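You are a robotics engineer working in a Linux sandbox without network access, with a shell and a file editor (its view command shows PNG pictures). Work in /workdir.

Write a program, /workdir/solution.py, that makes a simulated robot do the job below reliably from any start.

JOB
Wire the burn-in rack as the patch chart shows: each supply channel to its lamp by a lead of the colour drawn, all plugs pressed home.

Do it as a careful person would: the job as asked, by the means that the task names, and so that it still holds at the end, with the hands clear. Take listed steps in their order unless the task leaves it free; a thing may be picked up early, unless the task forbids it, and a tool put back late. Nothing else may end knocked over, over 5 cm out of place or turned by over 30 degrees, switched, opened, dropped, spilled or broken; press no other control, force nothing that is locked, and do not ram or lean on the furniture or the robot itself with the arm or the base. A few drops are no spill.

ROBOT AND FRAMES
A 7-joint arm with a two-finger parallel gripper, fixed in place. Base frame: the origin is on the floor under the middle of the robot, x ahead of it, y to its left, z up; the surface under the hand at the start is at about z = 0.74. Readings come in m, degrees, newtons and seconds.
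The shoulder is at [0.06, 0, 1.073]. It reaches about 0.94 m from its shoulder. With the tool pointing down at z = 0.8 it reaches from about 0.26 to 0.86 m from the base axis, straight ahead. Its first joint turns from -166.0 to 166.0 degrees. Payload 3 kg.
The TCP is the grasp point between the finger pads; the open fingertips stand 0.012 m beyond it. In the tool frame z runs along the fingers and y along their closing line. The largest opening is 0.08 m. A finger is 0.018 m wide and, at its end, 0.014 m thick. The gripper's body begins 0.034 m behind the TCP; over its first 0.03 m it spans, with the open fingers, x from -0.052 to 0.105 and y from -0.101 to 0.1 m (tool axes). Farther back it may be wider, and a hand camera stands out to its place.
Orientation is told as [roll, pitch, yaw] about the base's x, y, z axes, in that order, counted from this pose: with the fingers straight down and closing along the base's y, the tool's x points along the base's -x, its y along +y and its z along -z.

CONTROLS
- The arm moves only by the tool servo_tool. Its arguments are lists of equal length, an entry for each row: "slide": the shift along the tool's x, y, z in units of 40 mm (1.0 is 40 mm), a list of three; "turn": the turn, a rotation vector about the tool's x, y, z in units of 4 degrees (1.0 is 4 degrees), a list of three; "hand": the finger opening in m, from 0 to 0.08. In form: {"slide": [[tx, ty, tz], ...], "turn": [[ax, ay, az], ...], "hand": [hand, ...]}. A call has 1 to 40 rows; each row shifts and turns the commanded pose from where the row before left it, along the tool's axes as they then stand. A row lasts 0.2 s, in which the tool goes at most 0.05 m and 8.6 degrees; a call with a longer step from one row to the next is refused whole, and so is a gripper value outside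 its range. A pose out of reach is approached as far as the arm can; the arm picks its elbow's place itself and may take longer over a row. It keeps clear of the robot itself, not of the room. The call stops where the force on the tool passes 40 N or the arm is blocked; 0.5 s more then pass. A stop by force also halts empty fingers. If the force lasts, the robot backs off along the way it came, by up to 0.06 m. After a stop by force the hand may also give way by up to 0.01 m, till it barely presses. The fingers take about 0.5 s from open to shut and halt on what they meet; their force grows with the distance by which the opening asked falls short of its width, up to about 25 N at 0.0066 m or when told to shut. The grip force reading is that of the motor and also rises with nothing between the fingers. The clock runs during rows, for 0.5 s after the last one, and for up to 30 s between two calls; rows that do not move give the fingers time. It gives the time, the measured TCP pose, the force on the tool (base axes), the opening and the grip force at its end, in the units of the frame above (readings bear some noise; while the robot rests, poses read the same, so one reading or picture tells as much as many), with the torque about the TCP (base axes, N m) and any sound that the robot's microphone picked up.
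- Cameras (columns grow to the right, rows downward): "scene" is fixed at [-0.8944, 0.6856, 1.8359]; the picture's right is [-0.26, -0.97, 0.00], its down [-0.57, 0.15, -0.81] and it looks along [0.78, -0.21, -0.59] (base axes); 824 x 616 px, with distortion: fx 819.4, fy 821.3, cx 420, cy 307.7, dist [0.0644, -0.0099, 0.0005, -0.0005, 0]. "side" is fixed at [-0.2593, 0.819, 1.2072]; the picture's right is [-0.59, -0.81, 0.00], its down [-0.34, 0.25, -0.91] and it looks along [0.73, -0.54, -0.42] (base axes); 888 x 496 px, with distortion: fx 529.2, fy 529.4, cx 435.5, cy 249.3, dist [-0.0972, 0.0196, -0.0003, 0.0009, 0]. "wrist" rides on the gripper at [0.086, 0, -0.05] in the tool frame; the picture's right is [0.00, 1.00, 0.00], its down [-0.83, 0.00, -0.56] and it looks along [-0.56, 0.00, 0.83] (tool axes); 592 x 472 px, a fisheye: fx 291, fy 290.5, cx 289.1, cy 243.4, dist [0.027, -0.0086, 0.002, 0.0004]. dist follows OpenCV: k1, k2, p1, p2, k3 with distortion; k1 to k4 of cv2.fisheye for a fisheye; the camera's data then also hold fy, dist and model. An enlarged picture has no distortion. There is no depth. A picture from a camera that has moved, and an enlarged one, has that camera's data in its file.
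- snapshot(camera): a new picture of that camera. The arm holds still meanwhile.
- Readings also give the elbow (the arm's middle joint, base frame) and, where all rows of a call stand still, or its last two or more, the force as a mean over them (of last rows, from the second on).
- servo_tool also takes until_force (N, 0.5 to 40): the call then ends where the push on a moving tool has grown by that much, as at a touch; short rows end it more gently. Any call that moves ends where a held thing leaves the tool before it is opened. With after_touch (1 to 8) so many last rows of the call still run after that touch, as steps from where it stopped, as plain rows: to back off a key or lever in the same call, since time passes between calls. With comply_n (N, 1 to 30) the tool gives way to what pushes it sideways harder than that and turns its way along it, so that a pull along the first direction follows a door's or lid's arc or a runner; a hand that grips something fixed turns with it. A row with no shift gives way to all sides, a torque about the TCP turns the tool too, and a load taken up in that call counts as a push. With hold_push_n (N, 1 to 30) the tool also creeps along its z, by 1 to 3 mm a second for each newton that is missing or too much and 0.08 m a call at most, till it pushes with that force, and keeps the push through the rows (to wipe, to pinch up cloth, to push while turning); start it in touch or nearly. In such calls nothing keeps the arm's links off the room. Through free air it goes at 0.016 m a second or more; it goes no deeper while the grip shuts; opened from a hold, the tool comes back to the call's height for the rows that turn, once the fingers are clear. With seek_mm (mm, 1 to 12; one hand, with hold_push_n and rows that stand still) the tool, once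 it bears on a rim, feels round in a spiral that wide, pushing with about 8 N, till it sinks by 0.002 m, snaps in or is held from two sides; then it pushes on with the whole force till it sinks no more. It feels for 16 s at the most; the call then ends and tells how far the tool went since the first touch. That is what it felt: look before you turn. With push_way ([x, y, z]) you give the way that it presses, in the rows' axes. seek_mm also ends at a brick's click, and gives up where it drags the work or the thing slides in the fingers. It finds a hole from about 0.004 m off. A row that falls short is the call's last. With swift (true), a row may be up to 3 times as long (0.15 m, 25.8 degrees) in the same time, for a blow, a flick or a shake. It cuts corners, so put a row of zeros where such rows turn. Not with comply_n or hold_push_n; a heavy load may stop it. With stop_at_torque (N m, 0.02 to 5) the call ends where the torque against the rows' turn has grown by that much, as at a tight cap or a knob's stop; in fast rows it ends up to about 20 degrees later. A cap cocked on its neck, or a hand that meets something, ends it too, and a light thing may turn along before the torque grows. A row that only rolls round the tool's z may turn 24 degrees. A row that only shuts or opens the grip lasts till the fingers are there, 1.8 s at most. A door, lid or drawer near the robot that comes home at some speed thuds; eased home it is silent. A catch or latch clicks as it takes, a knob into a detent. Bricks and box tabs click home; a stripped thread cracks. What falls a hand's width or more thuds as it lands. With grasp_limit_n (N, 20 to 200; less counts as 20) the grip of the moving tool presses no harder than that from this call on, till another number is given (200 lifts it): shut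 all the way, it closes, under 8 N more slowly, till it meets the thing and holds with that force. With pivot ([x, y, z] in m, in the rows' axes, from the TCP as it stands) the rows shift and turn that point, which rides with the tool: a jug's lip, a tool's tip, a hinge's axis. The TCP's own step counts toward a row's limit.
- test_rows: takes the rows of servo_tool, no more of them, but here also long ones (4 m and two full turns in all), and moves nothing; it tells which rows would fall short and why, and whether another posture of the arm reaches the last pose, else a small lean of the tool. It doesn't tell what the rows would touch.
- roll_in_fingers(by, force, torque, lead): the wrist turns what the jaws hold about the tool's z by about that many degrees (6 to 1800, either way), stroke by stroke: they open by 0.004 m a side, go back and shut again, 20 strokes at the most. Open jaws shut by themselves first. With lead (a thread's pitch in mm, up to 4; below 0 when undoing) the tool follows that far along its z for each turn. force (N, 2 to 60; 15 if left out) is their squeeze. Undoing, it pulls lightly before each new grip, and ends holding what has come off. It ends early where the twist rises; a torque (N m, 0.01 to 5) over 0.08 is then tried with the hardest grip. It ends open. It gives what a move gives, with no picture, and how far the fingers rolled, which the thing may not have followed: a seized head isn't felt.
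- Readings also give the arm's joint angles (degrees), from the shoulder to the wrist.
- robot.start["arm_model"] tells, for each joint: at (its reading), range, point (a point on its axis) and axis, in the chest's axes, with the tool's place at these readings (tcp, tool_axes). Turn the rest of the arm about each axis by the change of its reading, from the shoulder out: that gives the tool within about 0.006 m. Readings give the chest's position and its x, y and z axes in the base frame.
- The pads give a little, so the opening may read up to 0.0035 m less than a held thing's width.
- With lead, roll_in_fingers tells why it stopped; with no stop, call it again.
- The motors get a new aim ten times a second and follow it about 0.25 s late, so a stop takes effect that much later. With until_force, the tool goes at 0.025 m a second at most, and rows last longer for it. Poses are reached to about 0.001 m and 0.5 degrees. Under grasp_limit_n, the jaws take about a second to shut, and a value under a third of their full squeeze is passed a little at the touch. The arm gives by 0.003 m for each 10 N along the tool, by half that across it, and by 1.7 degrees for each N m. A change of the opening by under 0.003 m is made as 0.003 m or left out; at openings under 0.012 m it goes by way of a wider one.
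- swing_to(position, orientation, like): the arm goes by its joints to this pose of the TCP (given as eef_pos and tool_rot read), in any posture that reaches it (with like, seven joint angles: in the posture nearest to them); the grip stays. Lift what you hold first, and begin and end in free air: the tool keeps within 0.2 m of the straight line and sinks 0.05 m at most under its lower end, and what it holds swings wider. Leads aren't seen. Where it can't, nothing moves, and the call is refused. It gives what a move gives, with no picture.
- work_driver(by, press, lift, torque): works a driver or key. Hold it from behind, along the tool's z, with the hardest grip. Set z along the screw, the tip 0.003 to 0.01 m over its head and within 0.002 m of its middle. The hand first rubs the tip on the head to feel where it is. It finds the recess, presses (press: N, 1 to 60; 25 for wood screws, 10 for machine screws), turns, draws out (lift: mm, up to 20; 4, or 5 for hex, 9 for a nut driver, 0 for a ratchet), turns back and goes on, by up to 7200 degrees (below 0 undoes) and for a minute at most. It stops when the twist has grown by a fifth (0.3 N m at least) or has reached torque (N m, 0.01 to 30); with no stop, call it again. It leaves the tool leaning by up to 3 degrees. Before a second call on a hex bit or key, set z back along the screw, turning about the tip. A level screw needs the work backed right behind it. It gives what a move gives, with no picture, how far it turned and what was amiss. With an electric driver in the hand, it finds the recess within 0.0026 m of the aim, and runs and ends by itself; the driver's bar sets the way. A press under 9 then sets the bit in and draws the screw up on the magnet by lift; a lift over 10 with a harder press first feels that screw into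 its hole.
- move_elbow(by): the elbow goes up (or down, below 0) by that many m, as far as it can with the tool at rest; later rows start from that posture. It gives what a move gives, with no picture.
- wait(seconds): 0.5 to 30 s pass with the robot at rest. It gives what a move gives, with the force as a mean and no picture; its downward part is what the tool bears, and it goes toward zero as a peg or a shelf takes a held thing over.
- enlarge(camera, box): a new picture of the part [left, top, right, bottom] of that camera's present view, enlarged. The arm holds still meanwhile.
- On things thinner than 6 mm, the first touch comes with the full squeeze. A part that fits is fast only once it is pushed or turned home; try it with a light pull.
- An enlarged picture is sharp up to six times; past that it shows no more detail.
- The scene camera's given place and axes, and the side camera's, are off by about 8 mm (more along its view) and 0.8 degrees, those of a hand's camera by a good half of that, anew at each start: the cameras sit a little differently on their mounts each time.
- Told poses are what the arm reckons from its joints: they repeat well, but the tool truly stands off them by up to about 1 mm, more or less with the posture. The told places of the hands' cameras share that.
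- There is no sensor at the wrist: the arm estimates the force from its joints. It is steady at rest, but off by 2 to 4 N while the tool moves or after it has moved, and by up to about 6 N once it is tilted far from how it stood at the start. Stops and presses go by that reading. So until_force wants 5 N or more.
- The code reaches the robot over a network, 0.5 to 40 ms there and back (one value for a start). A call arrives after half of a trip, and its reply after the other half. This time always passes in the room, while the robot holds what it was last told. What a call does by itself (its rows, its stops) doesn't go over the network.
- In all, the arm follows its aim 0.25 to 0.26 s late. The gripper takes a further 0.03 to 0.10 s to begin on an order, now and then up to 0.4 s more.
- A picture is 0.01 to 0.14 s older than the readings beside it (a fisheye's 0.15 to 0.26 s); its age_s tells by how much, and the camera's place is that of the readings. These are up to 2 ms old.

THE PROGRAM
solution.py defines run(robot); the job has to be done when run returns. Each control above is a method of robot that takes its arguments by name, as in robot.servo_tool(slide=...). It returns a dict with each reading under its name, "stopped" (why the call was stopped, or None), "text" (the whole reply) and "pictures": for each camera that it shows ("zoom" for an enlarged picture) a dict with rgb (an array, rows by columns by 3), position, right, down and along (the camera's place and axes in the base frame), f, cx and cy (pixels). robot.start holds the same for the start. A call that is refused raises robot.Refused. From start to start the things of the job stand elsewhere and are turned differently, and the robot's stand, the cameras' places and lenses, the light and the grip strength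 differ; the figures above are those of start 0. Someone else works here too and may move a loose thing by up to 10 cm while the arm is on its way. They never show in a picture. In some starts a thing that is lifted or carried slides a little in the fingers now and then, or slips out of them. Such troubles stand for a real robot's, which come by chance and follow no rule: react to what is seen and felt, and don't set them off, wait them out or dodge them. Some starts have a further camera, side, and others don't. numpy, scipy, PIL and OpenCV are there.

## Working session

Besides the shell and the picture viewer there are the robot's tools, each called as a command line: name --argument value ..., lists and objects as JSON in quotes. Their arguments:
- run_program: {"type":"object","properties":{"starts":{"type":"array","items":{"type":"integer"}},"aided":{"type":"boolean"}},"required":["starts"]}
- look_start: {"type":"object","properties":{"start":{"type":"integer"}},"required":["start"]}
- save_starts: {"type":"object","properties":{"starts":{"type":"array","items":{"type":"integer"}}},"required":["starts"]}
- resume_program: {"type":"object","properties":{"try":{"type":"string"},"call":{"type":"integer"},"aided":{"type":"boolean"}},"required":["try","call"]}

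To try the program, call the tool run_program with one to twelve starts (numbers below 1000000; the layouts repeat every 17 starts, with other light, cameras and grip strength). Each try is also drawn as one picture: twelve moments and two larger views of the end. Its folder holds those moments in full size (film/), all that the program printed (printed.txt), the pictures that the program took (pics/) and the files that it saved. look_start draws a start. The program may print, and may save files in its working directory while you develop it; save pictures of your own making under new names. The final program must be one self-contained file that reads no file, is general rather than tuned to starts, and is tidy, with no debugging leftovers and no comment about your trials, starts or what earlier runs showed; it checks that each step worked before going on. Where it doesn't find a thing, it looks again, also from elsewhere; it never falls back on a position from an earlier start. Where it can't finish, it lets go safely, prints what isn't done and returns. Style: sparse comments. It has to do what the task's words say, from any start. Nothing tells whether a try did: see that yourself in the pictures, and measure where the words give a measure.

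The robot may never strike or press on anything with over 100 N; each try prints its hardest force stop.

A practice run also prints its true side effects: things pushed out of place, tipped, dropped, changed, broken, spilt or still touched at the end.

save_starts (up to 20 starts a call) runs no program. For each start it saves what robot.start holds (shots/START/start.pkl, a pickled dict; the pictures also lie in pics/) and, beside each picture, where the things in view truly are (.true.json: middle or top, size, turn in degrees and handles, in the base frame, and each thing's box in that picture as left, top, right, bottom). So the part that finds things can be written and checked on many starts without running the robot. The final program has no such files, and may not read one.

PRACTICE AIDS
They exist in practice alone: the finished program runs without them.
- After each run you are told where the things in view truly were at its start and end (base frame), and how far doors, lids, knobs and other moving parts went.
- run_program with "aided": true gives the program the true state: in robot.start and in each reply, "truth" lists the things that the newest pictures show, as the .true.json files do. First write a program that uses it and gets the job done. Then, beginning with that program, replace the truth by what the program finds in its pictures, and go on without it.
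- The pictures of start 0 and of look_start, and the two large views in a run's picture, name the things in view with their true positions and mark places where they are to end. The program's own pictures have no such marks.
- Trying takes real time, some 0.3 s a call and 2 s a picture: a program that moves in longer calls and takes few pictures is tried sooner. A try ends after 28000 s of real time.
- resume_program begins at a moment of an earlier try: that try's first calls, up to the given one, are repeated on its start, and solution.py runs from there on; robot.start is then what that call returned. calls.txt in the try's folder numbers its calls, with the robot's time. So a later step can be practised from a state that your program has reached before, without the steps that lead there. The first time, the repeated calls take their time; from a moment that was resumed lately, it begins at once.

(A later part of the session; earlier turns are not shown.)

```bash
cd /workdir; cat dev/build.sh; wc -l src/*.py; cat src/a_core.py src/b_rack.py
```

```text
#!/bin/bash
# dev build: build.sh ; final build: build.sh final
cd /workdir
if [ "$1" = final ]; then
  cat src/*.py | grep -v '#DBG' > solution.py
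else
  cat src/*.py dev/dbg_head.py $@ > solution.py
fi
python -m py_compile solution.py && wc -l solution.py
  294 src/a_core.py
  185 src/b_rack.py
  320 src/c_leads.py
  279 src/d_hand.py
  180 src/e_plan.py
  235 src/f_job.py
 1493 total
"""Wire a burn-in rack as its patch chart shows.

Lengths are in mm and angles in degrees. Once the rack is found, everything is told in the rack's
frame: x into the panels, y to the left along them, z up from the bench.
"""
import itertools
import re
from collections import Counter, defaultdict
from contextlib import suppress
from dataclasses import dataclass, replace
from functools import cache, cached_property

import cv2
import numpy as np
from scipy.ndimage import map_coordinates
from scipy.optimize import least_squares, linear_sum_assignment
from scipy.spatial.transform import Rotation
from scipy.stats import siegelslopes

BENCH_Z = 740.0
UP = np.array([0.0, 0.0, 1.0])
HAND_DOWN = np.diag([-1.0, 1.0, -1.0])
WRIST_BEHIND, WRIST_OFFSET, WRIST_REACH = 207.0, 88.0, 695.0  # any farther out, the elbow locks
COLOURS = ("red", "yellow", "blue")

SOCKET_NAMES = "ABC123456DEF"
SOCKET_Y = np.array([365.0, 280, 195, 105, 63, 21, -21, -63, -105, -195, -280, -365])
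SOCKET_Z, SOCKET_WIDTH = 42.0, 6.4
SOCKETS = np.column_stack([np.zeros(12), SOCKET_Y, np.full(12, SOCKET_Z)])
CHANNELS, LAMPS = (3, 4, 5, 6, 7, 8), (0, 1, 2, 9, 10, 11)
RACK_TOP, LAMP_FRONT, LAMP_TOP = 75.0, 24.0, 125.0

# A plug, measured from the middle of its body toward the pin.
HALF_WIDTH, NOSE, TIP, TAIL = 7.0, 13.0, 23.0, -23.0
CABLE_RADIUS, CABLE_LENGTH = 2.3, 423.0

TILT = 14.0  # keeps the hand off the lamps and its camera off the bench


class Stuck(Exception):
    """The job cannot go on."""


def heading(yaw):
    return np.array([np.cos(np.radians(yaw)), np.sin(np.radians(yaw)), 0.0])


def bearing(v):
    return float(np.degrees(np.arctan2(v[1], v[0])))


def wrap(angle):
    return (angle + 180.0) % 360.0 - 180.0


def attitude(yaw, pitch=0.0, roll=0.0):
    """Axes whose x points along yaw and rises by pitch."""
    return Rotation.from_euler("xyz", [roll, -pitch, yaw], degrees=True).as_matrix()


def hand_axes(yaw, tilt=0.0, roll=0.0):
    """Tool axes with the camera trailing and the fingers leaning forward by tilt."""
    return attitude(yaw, tilt, roll) @ HAND_DOWN


def yaw_of(hand):
    return wrap(bearing(hand[:, 1]) - 90.0)


def turned(rotvec):
    return Rotation.from_rotvec(rotvec).as_matrix()


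def sample(image, uv, outside=0.0):
    uv = np.asarray(uv)
    return map_coordinates(image, [uv[..., 1], uv[..., 0]], order=1, cval=outside)


class View:
    """A picture with its camera's place."""

    def __init__(self, picture, position, axes):
        self.picture, self.position, self.axes = picture, position, axes
        self.rgb = np.asarray(picture["rgb"])
        self.focal = np.array([picture["f"], picture.get("fy", picture["f"])], float)
        self.middle = np.array([picture["cx"], picture["cy"]], float)
        self.fisheye = picture.get("model") == "fisheye"
        self.dist = np.array(picture.get("dist", np.zeros(5)), float)
        self.hidden = None
        self._edges = {}

    def project(self, points):
        c = (np.asarray(points, float) - self.position) @ self.axes
        k, across = self.dist, np.hypot(c[..., 0], c[..., 1]) + 1e-9
        if self.fisheye:
            a = np.minimum(np.arctan2(across, c[..., 2]), 1.6)
            r = a * (1 + a**2 * (k[0] + a**2 * (k[1] + a**2 * (k[2] + a**2 * k[3]))))
        else:
            a = np.minimum(across / np.maximum(c[..., 2], 1e-6), 1.6)
            r = a * (1 + a**2 * (k[0] + a**2 * k[1]))
        return c[..., :2] * (r / across)[..., None] * self.focal + self.middle

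    def rays(self, uv):
        flat = ((np.asarray(uv, float) - self.middle) / self.focal).reshape(-1, 1, 2)
        undistort = cv2.fisheye.undistortPoints if self.fisheye else cv2.undistortPoints
        flat = undistort(flat, np.eye(3), self.dist).reshape(-1, 2)
        rays = np.column_stack([flat, np.ones(len(flat))]) @ self.axes.T
        return rays / np.linalg.norm(rays, axis=1, keepdims=True)

    def on_level(self, uv, z):
        rays = self.rays(uv)
        return self.position + rays * ((z - self.position[2]) / np.minimum(rays[:, 2:], -1e-3))

    def pixel_size(self, points):
        return np.linalg.norm(points - self.position, axis=-1) / self.focal[0]

    def warp(self, image, points):
        uv = self.project(points).astype(np.float32)
        return cv2.remap(image, uv[..., 0], uv[..., 1], cv2.INTER_LINEAR)

    def shows(self, points):
        """Whether the points lie in the picture, away from its rim and from the hand."""
        uv = self.project(points)
        seen = np.all((uv > 2) & (uv < np.array(self.rgb.shape[1::-1]) - 3), axis=-1)
        if self.fisheye:
            off = (uv - self.middle) / self.focal
            seen &= (np.linalg.norm(off, axis=-1) < 0.99) & (off[..., 1] < 0.28)
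        return seen & ~self.hidden(points) if self.hidden else seen

    @cached_property
    def grey(self):
        return cv2.GaussianBlur(cv2.cvtColor(self.rgb, cv2.COLOR_RGB2GRAY).astype(np.float32), (0, 0), 0.6)

    @cached_property
    def tint(self):
        """For each colour, how far each pixel has it: 0.5 at a lead's outline."""
        r, g, b = cv2.split(cv2.GaussianBlur(self.rgb.astype(np.float32), (0, 0), 0.6))
        bright = np.maximum(np.maximum(r, g), b) + 6
        strength = {"red": ((r - np.maximum(g, b)) / bright - 0.34) / 0.4,
                    "yellow": ((np.minimum(r, g) - b) / bright - 0.37) / 0.3,
                    "blue": ((b - np.maximum(r, g)) / bright - 0.17) / 0.4}
        return {colour: np.clip(0.5 + s, 0, 1) for colour, s in strength.items()}

    @cached_property
    def other_tints(self):
        return {colour: np.maximum(*(self.tint[c] for c in COLOURS if c != colour)) for colour in COLOURS}

    def edges(self, colour):
        """Distance in pixels to that colour's outline (negative inside) and to the other colours."""
        if colour not in self._edges:
            fine = cv2.resize(self.tint[colour], None, fx=2, fy=2, interpolation=cv2.INTER_LINEAR) > 0.5
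            signed = np.where(fine, 0.5 - distance_to(~fine), distance_to(fine) - 0.5)
            self._edges[colour] = (cv2.resize(signed, self.rgb.shape[1::-1], interpolation=cv2.INTER_AREA) / 2,
                                   distance_to(self.other_tints[colour] > 0.5))
        return self._edges[colour]


def distance_to(mask):
    return np.minimum(cv2.distanceTransform((~mask).astype(np.uint8), cv2.DIST_L2, cv2.DIST_MASK_PRECISE), 1e3)


class Arm:
    """The robot, moved and read in a frame of our choice."""

    def __init__(self, robot):
        self.robot, self.reply = robot, robot.start
        self.camera_error = np.zeros(6)
        self.shoulder = 1000 * np.add(robot.start["chest position"], robot.start["arm_model"]["point"][1])
        self.opening, self.heard = self.gap, ""
        self.use_base_frame()
        view = self.view_of(robot.start["pictures"]["wrist"])
        self.camera = View(view.picture, (view.position - self.position) @ self.axes, self.axes.T @ view.axes)

    def use_base_frame(self):
        self.origin, self.turn = np.array([0.0, 0.0, BENCH_Z]), np.eye(3)
        self.aim_at_rest()

    def shift_frame(self, origin, yaw):
        self.origin, self.turn = self.origin + self.turn @ origin, self.turn @ attitude(yaw)
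        self.aim_at_rest()

    def aim_at_rest(self):
        self.aim, self.aim_axes = self.position, self.axes

    @property
    def position(self):
        return (np.array(self.reply["eef_pos"]) * 1000 - self.origin) @ self.turn

    @property
    def axes(self):
        return self.turn.T @ Rotation.from_euler("xyz", self.reply["tool_rot"], degrees=True).as_matrix() @ HAND_DOWN

    @property
    def force(self):
        return np.array(self.reply["contact_force"]) @ self.turn

    @property
    def gap(self):
        return self.reply["finger_gap"] * 1000

    def rows(self, poses, step, swing):
        rows, (place, axes) = [], (self.aim, self.aim_axes)
        for goal, goal_axes in poses:
            rotvec = Rotation.from_matrix(axes.T @ goal_axes).as_rotvec()
            count = int(np.ceil(max(np.linalg.norm(goal - place) / step,
                                    np.degrees(np.linalg.norm(rotvec)) / swing, 1e-6)))
            for i in range(count):
                slide = (goal - place) @ axes @ turned(rotvec * i / count) / count
                rows.append(((slide / 40).tolist(), (np.degrees(rotvec) / count / 4).tolist()))
            place, axes = goal, goal_axes
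        return rows

    def follow(self, poses, opening=None, step=45.0, swing=8.0, rest=2, **options):
        """Go through the poses; False if the arm was stopped or fell short."""
        poses = [(np.array(place, float), axes) for place, axes in poses]
        self.opening = self.opening if opening is None else opening
        rows = self.rows(poses, step, swing) + [([0, 0, 0], [0, 0, 0])] * rest
        self.heard = ""
        for first in range(0, len(rows), 40):
            slides, turns = zip(*rows[first:first + 40])
            self.reply = self.robot.servo_tool(slide=list(slides), turn=list(turns),
                                               hand=[self.opening / 1000] * len(slides), **options)
            self.heard += " ".join(re.findall(r"heard: (.*)", self.reply["text"]))
            if self.reply["stopped"]:
                self.aim_at_rest()
                return False
        self.aim, self.aim_axes = poses[-1]
        slack = Rotation.from_matrix(self.aim_axes.T @ self.axes).as_rotvec()
        if np.linalg.norm(self.position - self.aim) > 15 or np.linalg.norm(slack) > 0.09:
            self.aim_at_rest()
            return False
        if rest and np.linalg.norm(self.force) < 5:  # in free air, what is left over is drift of the aim
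            drift = self.position - self.aim
            self.aim = self.aim + drift * (0.5 if np.linalg.norm(drift) < 2 else 0.9)
            self.aim_axes = self.aim_axes @ turned(slack / 2)
        return True

    def go(self, place=None, axes=None, **options):
        return self.follow([(self.aim if place is None else place, self.aim_axes if axes is None else axes)], **options)

    def grip(self, opening):
        return self.go(opening=opening, rest=3)

    def untwist(self):
        """In free air, bring the elbow back over the arm if it has wandered to one side or locked."""
        place, angles = list(self.reply["eef_pos"]), list(self.reply["tool_rot"])
        if abs(self.reply["joint angles"][2]) > 50 or self.reply["joint angles"][3] < 28:
            with suppress(self.robot.Refused):
                self.reply = self.robot.swing_to(position=place, orientation=angles,
                                                 like=[bearing(place), 0, 0, 120, 0, 60, bearing(place) - angles[2]])
            self.aim_at_rest()
            dbg('UNTWIST', self.reply['joint angles'])  #DBG

    def stand_near(self, place, axes):
        """Come to rest there, or as near as the arm reaches with ease."""
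        out = place - (self.shoulder - self.origin) @ self.turn
        for share in np.linspace(0, 0.3, 31):
            back = share * out * [1, 1, 0]
            x, y, z = (out - back) @ axes
            if np.hypot(z - WRIST_BEHIND, np.hypot(x, y) - WRIST_OFFSET) < WRIST_REACH:
                break
        self.go(place - back, axes, rest=3)

    def look_from(self, place, axes):
        self.stand_near(place, axes)
        return self.look()

    def view_of(self, picture, on_hand=True):
        position = (np.array(picture["position"]) * 1000 - self.origin) @ self.turn
        u, _, vt = np.linalg.svd(np.array([picture["right"], picture["down"], picture["along"]]).T)
        view = View(picture, position, self.turn.T @ u @ vt)
        view.tool_axes = self.axes
        return remounted(view, self.camera_error) if on_hand else view

    def look(self):
        return self.view_of(self.robot.snapshot(camera="wrist")["pictures"]["wrist"])

    def look_closely(self, points, margin):
        """An enlarged picture of those points."""
        uv = self.camera.project((points - self.position) @ self.axes)
        low = np.maximum(uv.min(axis=0) - margin, 0)
        high = np.minimum(uv.max(axis=0) + margin, self.camera.rgb.shape[1::-1])
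        box = [int(v) for v in (*low, *high)]
        return self.view_of(self.robot.enlarge(camera="wrist", box=box)["pictures"]["zoom"])


def remounted(view, error):
    """The view of a hand camera that is off by error: a shift and a rotation vector, in tool axes."""
    tool = view.tool_axes
    moved = View(view.picture, view.position + tool @ error[:3], turned(tool @ np.radians(error[3:])) @ view.axes)
    moved.tool_axes = tool
    return moved


# The rack and its chart

def socket_spots(view):
    """Pixel centres of small dark round spots that could be sockets."""
    light = cv2.morphologyEx(view.grey, cv2.MORPH_CLOSE, np.ones((21, 21), np.uint8))
    dark = 1 - view.grey / np.maximum(light, 1)
    _, _, stats, centres = cv2.connectedComponentsWithStats(((dark > 0.33) & (light > 35)).astype(np.uint8))
    widths = SOCKET_WIDTH / view.pixel_size(view.on_level(centres, SOCKET_Z))
    spots = []
    for (x, y, w, h, area), width in zip(stats[1:], widths[1:]):
        inside = min(x, y) >= 2 and x + w + 2 <= dark.shape[1] and y + h + 2 <= dark.shape[0]
        if inside and area >= 3 and area > 0.5 * w * h and 0.5 * width < max(w, h) < 1.5 * width + 1:
            weight = np.clip(dark[y - 2:y + h + 2, x - 2:x + w + 2] - 0.15, 0, None)
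            rows, columns = np.mgrid[y - 2:y + h + 2, x - 2:x + w + 2]
            spots.append([np.average(columns, weights=weight), np.average(rows, weights=weight)])
    return np.array(spots).reshape(-1, 2)


def socket_row(view):
    """The middle and yaw of the row of sockets in a view, or None."""
    spots = socket_spots(view)
    if len(spots) < 8:
        return None
    places = view.on_level(spots, SOCKET_Z)[:, :2]
    best, found = 7.0, None
    for (a, b), (i, j) in itertools.product(itertools.permutations(places, 2), ((3, 8), (3, 7), (4, 8), (4, 7))):
        left = (a - b) / (SOCKET_Y[i] - SOCKET_Y[j])
        middle = a - SOCKET_Y[i] * left
        if abs(np.linalg.norm(left) - 1) < 0.1 and (middle - view.position[:2]) @ [left[1], -left[0]] > 0:
            miss = np.linalg.norm((middle + SOCKET_Y[:, None] * left)[:, None] - places, axis=2).min(axis=1)
            score = np.exp(-(miss / 7) ** 2).sum()
            if score > best:
                best, found = score, (np.array([*middle, 0.0]), bearing(left) - 90.0)
    return found


def middle_of_leads(arm):
    places = []
    for name, picture in arm.robot.start["pictures"].items():
        view = arm.view_of(picture, on_hand=name == "wrist")
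        rows, columns = np.nonzero(np.maximum(view.tint["red"], view.tint["yellow"]) > 0.8)
        if len(rows):
            found = view.on_level(np.column_stack([columns, rows]), CABLE_RADIUS)
            places.append(found[np.linalg.norm(found[:, :2], axis=1) < 900])
    cells = np.unique(np.round(np.vstack(places or [np.empty((0, 3))]) / 10), axis=0) * 10
    return np.median(cells, axis=0) * [1, 1, 0] if len(cells) > 30 else arm.position * [1, 1, 0]


SURVEY = [((-130, 0, 170), (0, 0, 0)), ((-120, 190, 130), (30, 15, 0)), ((-120, 220, 130), (-30, 15, 0)),
          ((-150, 0, 170), (0, 50, 0)), ((-120, -220, 130), (30, 15, 0)), ((-120, -190, 130), (-30, 15, 0)),
          ((-130, 0, 180), (0, 15, 25)), ((-130, 0, 180), (0, 15, -25)), ((-100, 0, 100), (0, 8, 0))]


def survey_rack(arm):
    """Fit the rack's place and the hand camera's mounting to the sockets seen from many sides."""
    views = [arm.look_from(place, hand_axes(*angles)) for place, angles in SURVEY]
    spots = [socket_spots(view) for view in views]

    def sockets(guess):
        return SOCKETS @ attitude(guess[9]).T + guess[6:9]

    def residuals(guess, matches):
        errors = guess[10:].reshape(-1, 3)
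        misses = [(remounted(view, guess[:6] + np.r_[error, 0, 0, 0]).project(sockets(guess)[which]) - uv) / 0.25
                  for view, error, (which, uv) in zip(views, errors, matches)]
        return np.concatenate([np.vstack(misses).ravel(), guess[:3] / 5, guess[3:6] / 0.5, guess[10:] / 0.25])

    guess = np.zeros(10 + 3 * len(views))
    for gate in (14.0, 5.0, 1.5):
        matches = []
        for view, uv in zip(views, spots):
            view, uv = remounted(view, guess[:6]), np.vstack([uv, [-1e3, -1e3]])
            miss = np.linalg.norm(view.project(sockets(guess))[:, None] - uv, axis=2)
            size = view.pixel_size(sockets(guess))
            which = np.flatnonzero((miss.min(axis=1) * size < gate) & (size < 1.4))
            matches.append((which, uv[miss.argmin(axis=1)[which]]))
        guess = least_squares(residuals, guess, loss="soft_l1", args=(matches,), max_nfev=40).x
    sightings = np.bincount(np.concatenate([which for which, _ in matches]), minlength=12)
    dbg("survey", np.round(guess[:10], 2), sightings, np.abs(guess[10:]).max())  #DBG
    if sightings.sum() < 36 or sightings.min() < 1:
        return False
    arm.camera_error = arm.camera_error + guess[:6]
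    arm.shift_frame(guess[6:9], guess[9])
    return True


def glyph(patch):
    """The printed sign in the middle of a patch, scaled to a unit vector; None if there is none."""
    dark = np.clip(1 - patch / max(np.percentile(patch, 80), 1), 0, 1)
    _, labels, stats, _ = cv2.connectedComponentsWithStats((dark > max(0.2, dark.max() / 2)).astype(np.uint8))
    rim = np.concatenate([labels[0], labels[-1], labels[:, 0], labels[:, -1]])
    areas = np.where(np.isin(np.arange(len(stats)), [0, *rim]), 0, stats[:, 4])
    if areas.max() < 0.01 * patch.size:
        return None
    x, y, w, h = stats[areas.argmax(), :4]
    shape = cv2.GaussianBlur(cv2.resize(dark[y:y + h, x:x + w], (20, 24), interpolation=cv2.INTER_AREA), (0, 0), 1.0)
    shape = shape.ravel() - shape.mean()
    return shape / np.linalg.norm(shape)


def socket_labels(arm):
    """The sign printed over each socket."""
    up, left = np.mgrid[36:10:-0.4, 14:-14:-0.4]
    grids, labels = SOCKETS[:, None, None] + np.stack([0 * up, left, up], axis=-1), []
    for panel in np.split(grids, [3, 9]):
        arm.stand_near((-110, 0.9 * panel[..., 1].mean(), 150), hand_axes(0, 25))
        view = arm.look_closely(panel.reshape(-1, 3), 10)
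        labels += [glyph(view.warp(view.grey, grid)) for grid in panel]
    return labels


def chart_bars(view):
    """The chart's rows from the top, as (colour, left end, right end) in pixels of the inverted view."""
    bars = []
    for colour in COLOURS:
        count, labels, stats, centres = cv2.connectedComponentsWithStats((view.tint[colour] > 0.7).astype(np.uint8))
        behind = view.on_level(centres, RACK_TOP)[:, 0] > 70
        for i in range(1, count):
            w, h, area = stats[i, 2:]
            if behind[i] and w > 0.04 * labels.shape[1] and w > 3 * h and area > 0.3 * w * h:
                rows, columns = np.nonzero(labels == i)
                line = np.polyfit(columns, rows, 1)
                bars.append((colour, *(np.array([u, np.polyval(line, u)]) for u in (columns.max(), columns.min()))))
    rows = []
    for (colour, a, b), (other, c, d) in itertools.permutations(bars, 2):
        off_line = max(abs(np.interp(p[0], [d[0], a[0]], [d[1], a[1]]) - p[1]) for p in (b, c))
        if colour == other and b[0] > c[0] and off_line < 0.008 * (a[0] - d[0]):
            rows.append((colour, a, d))
    return sorted(rows, key=lambda row: -row[1][1])


def match_signs(signs, labels, sockets):
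    """Which socket each sign names; None if that isn't clear. One may follow from the others."""
    alike = np.array([[0.0 if sign is None or labels[s] is None else sign @ labels[s] for s in sockets]
                      for sign in signs])
    rows, columns = linear_sum_assignment(-alike)
    dbg("signs", np.round(alike[rows, columns], 2), np.round(np.sort(alike, axis=1)[:, -2], 2))  #DBG
    sure = (alike[rows, columns] > 0.75) & (alike.argmax(axis=1) == columns)
    return [sockets[c] for c in columns] if sure.sum() >= len(sockets) - 1 else None


def chart_rows(view, labels):
    """The chart as (channel socket, lamp socket, colour) rows, or None."""
    bars = chart_bars(view)
    if len(bars) != len(CHANNELS):
        return None
    corners = np.float32([[side, row] for row in range(len(bars)) for side in (0, 1)])
    to_picture, _ = cv2.findHomography(corners, np.float32([end for _, *ends in bars for end in ends]))
    down, across = np.mgrid[-0.42:0.42:0.014, 0.025:0.2:0.003]
    named = []
    for sockets, columns in ((CHANNELS, -across[:, ::-1]), (LAMPS, 1 + across)):
        signs = []
        for row in range(len(bars)):
            uv = cv2.perspectiveTransform(np.stack([columns, down + row], axis=-1), to_picture)
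            signs.append(glyph(sample(view.grey, uv)))
        named.append(match_signs(signs, labels, sockets))
    return list(zip(*named, (colour for colour, _, _ in bars))) if all(named) else None


def read_chart(arm, labels):
    sheet = np.array([[x, y, z] for x, z in ((110, 40), (230, 260)) for y in (-235, 235)], float)
    for place, tilt in (((0, 0, 360), 24), ((-70, 0, 330), 35), ((-20, -90, 360), 28), ((-20, 90, 360), 28)):
        arm.stand_near(place, hand_axes(0, tilt))
        rows = chart_rows(arm.look_closely(sheet, 5), labels)
        if rows:
            return rows
    return None


def find_rack(arm):
    """Look about from over the leads till the rack is found; take up its frame and return its chart."""
    middle = middle_of_leads(arm)
    middle *= min(1.0, 560 / np.linalg.norm(middle))
    for turn, height in ((0, 220), (0, 170), (25, 220), (-25, 220), (50, 260), (-50, 260)):
        arm.use_base_frame()
        arm.go(attitude(turn / 2) @ middle + height * UP, hand_axes(bearing(middle) + turn, 15), opening=80, rest=3)
        row = socket_row(arm.look())
        if row:
            arm.shift_frame(*row)
            chart = survey_rack(arm) and read_chart(arm, socket_labels(arm))
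            if chart:
                return chart
    raise Stuck("the rack or its chart could not be made out, so nothing is wired")
```

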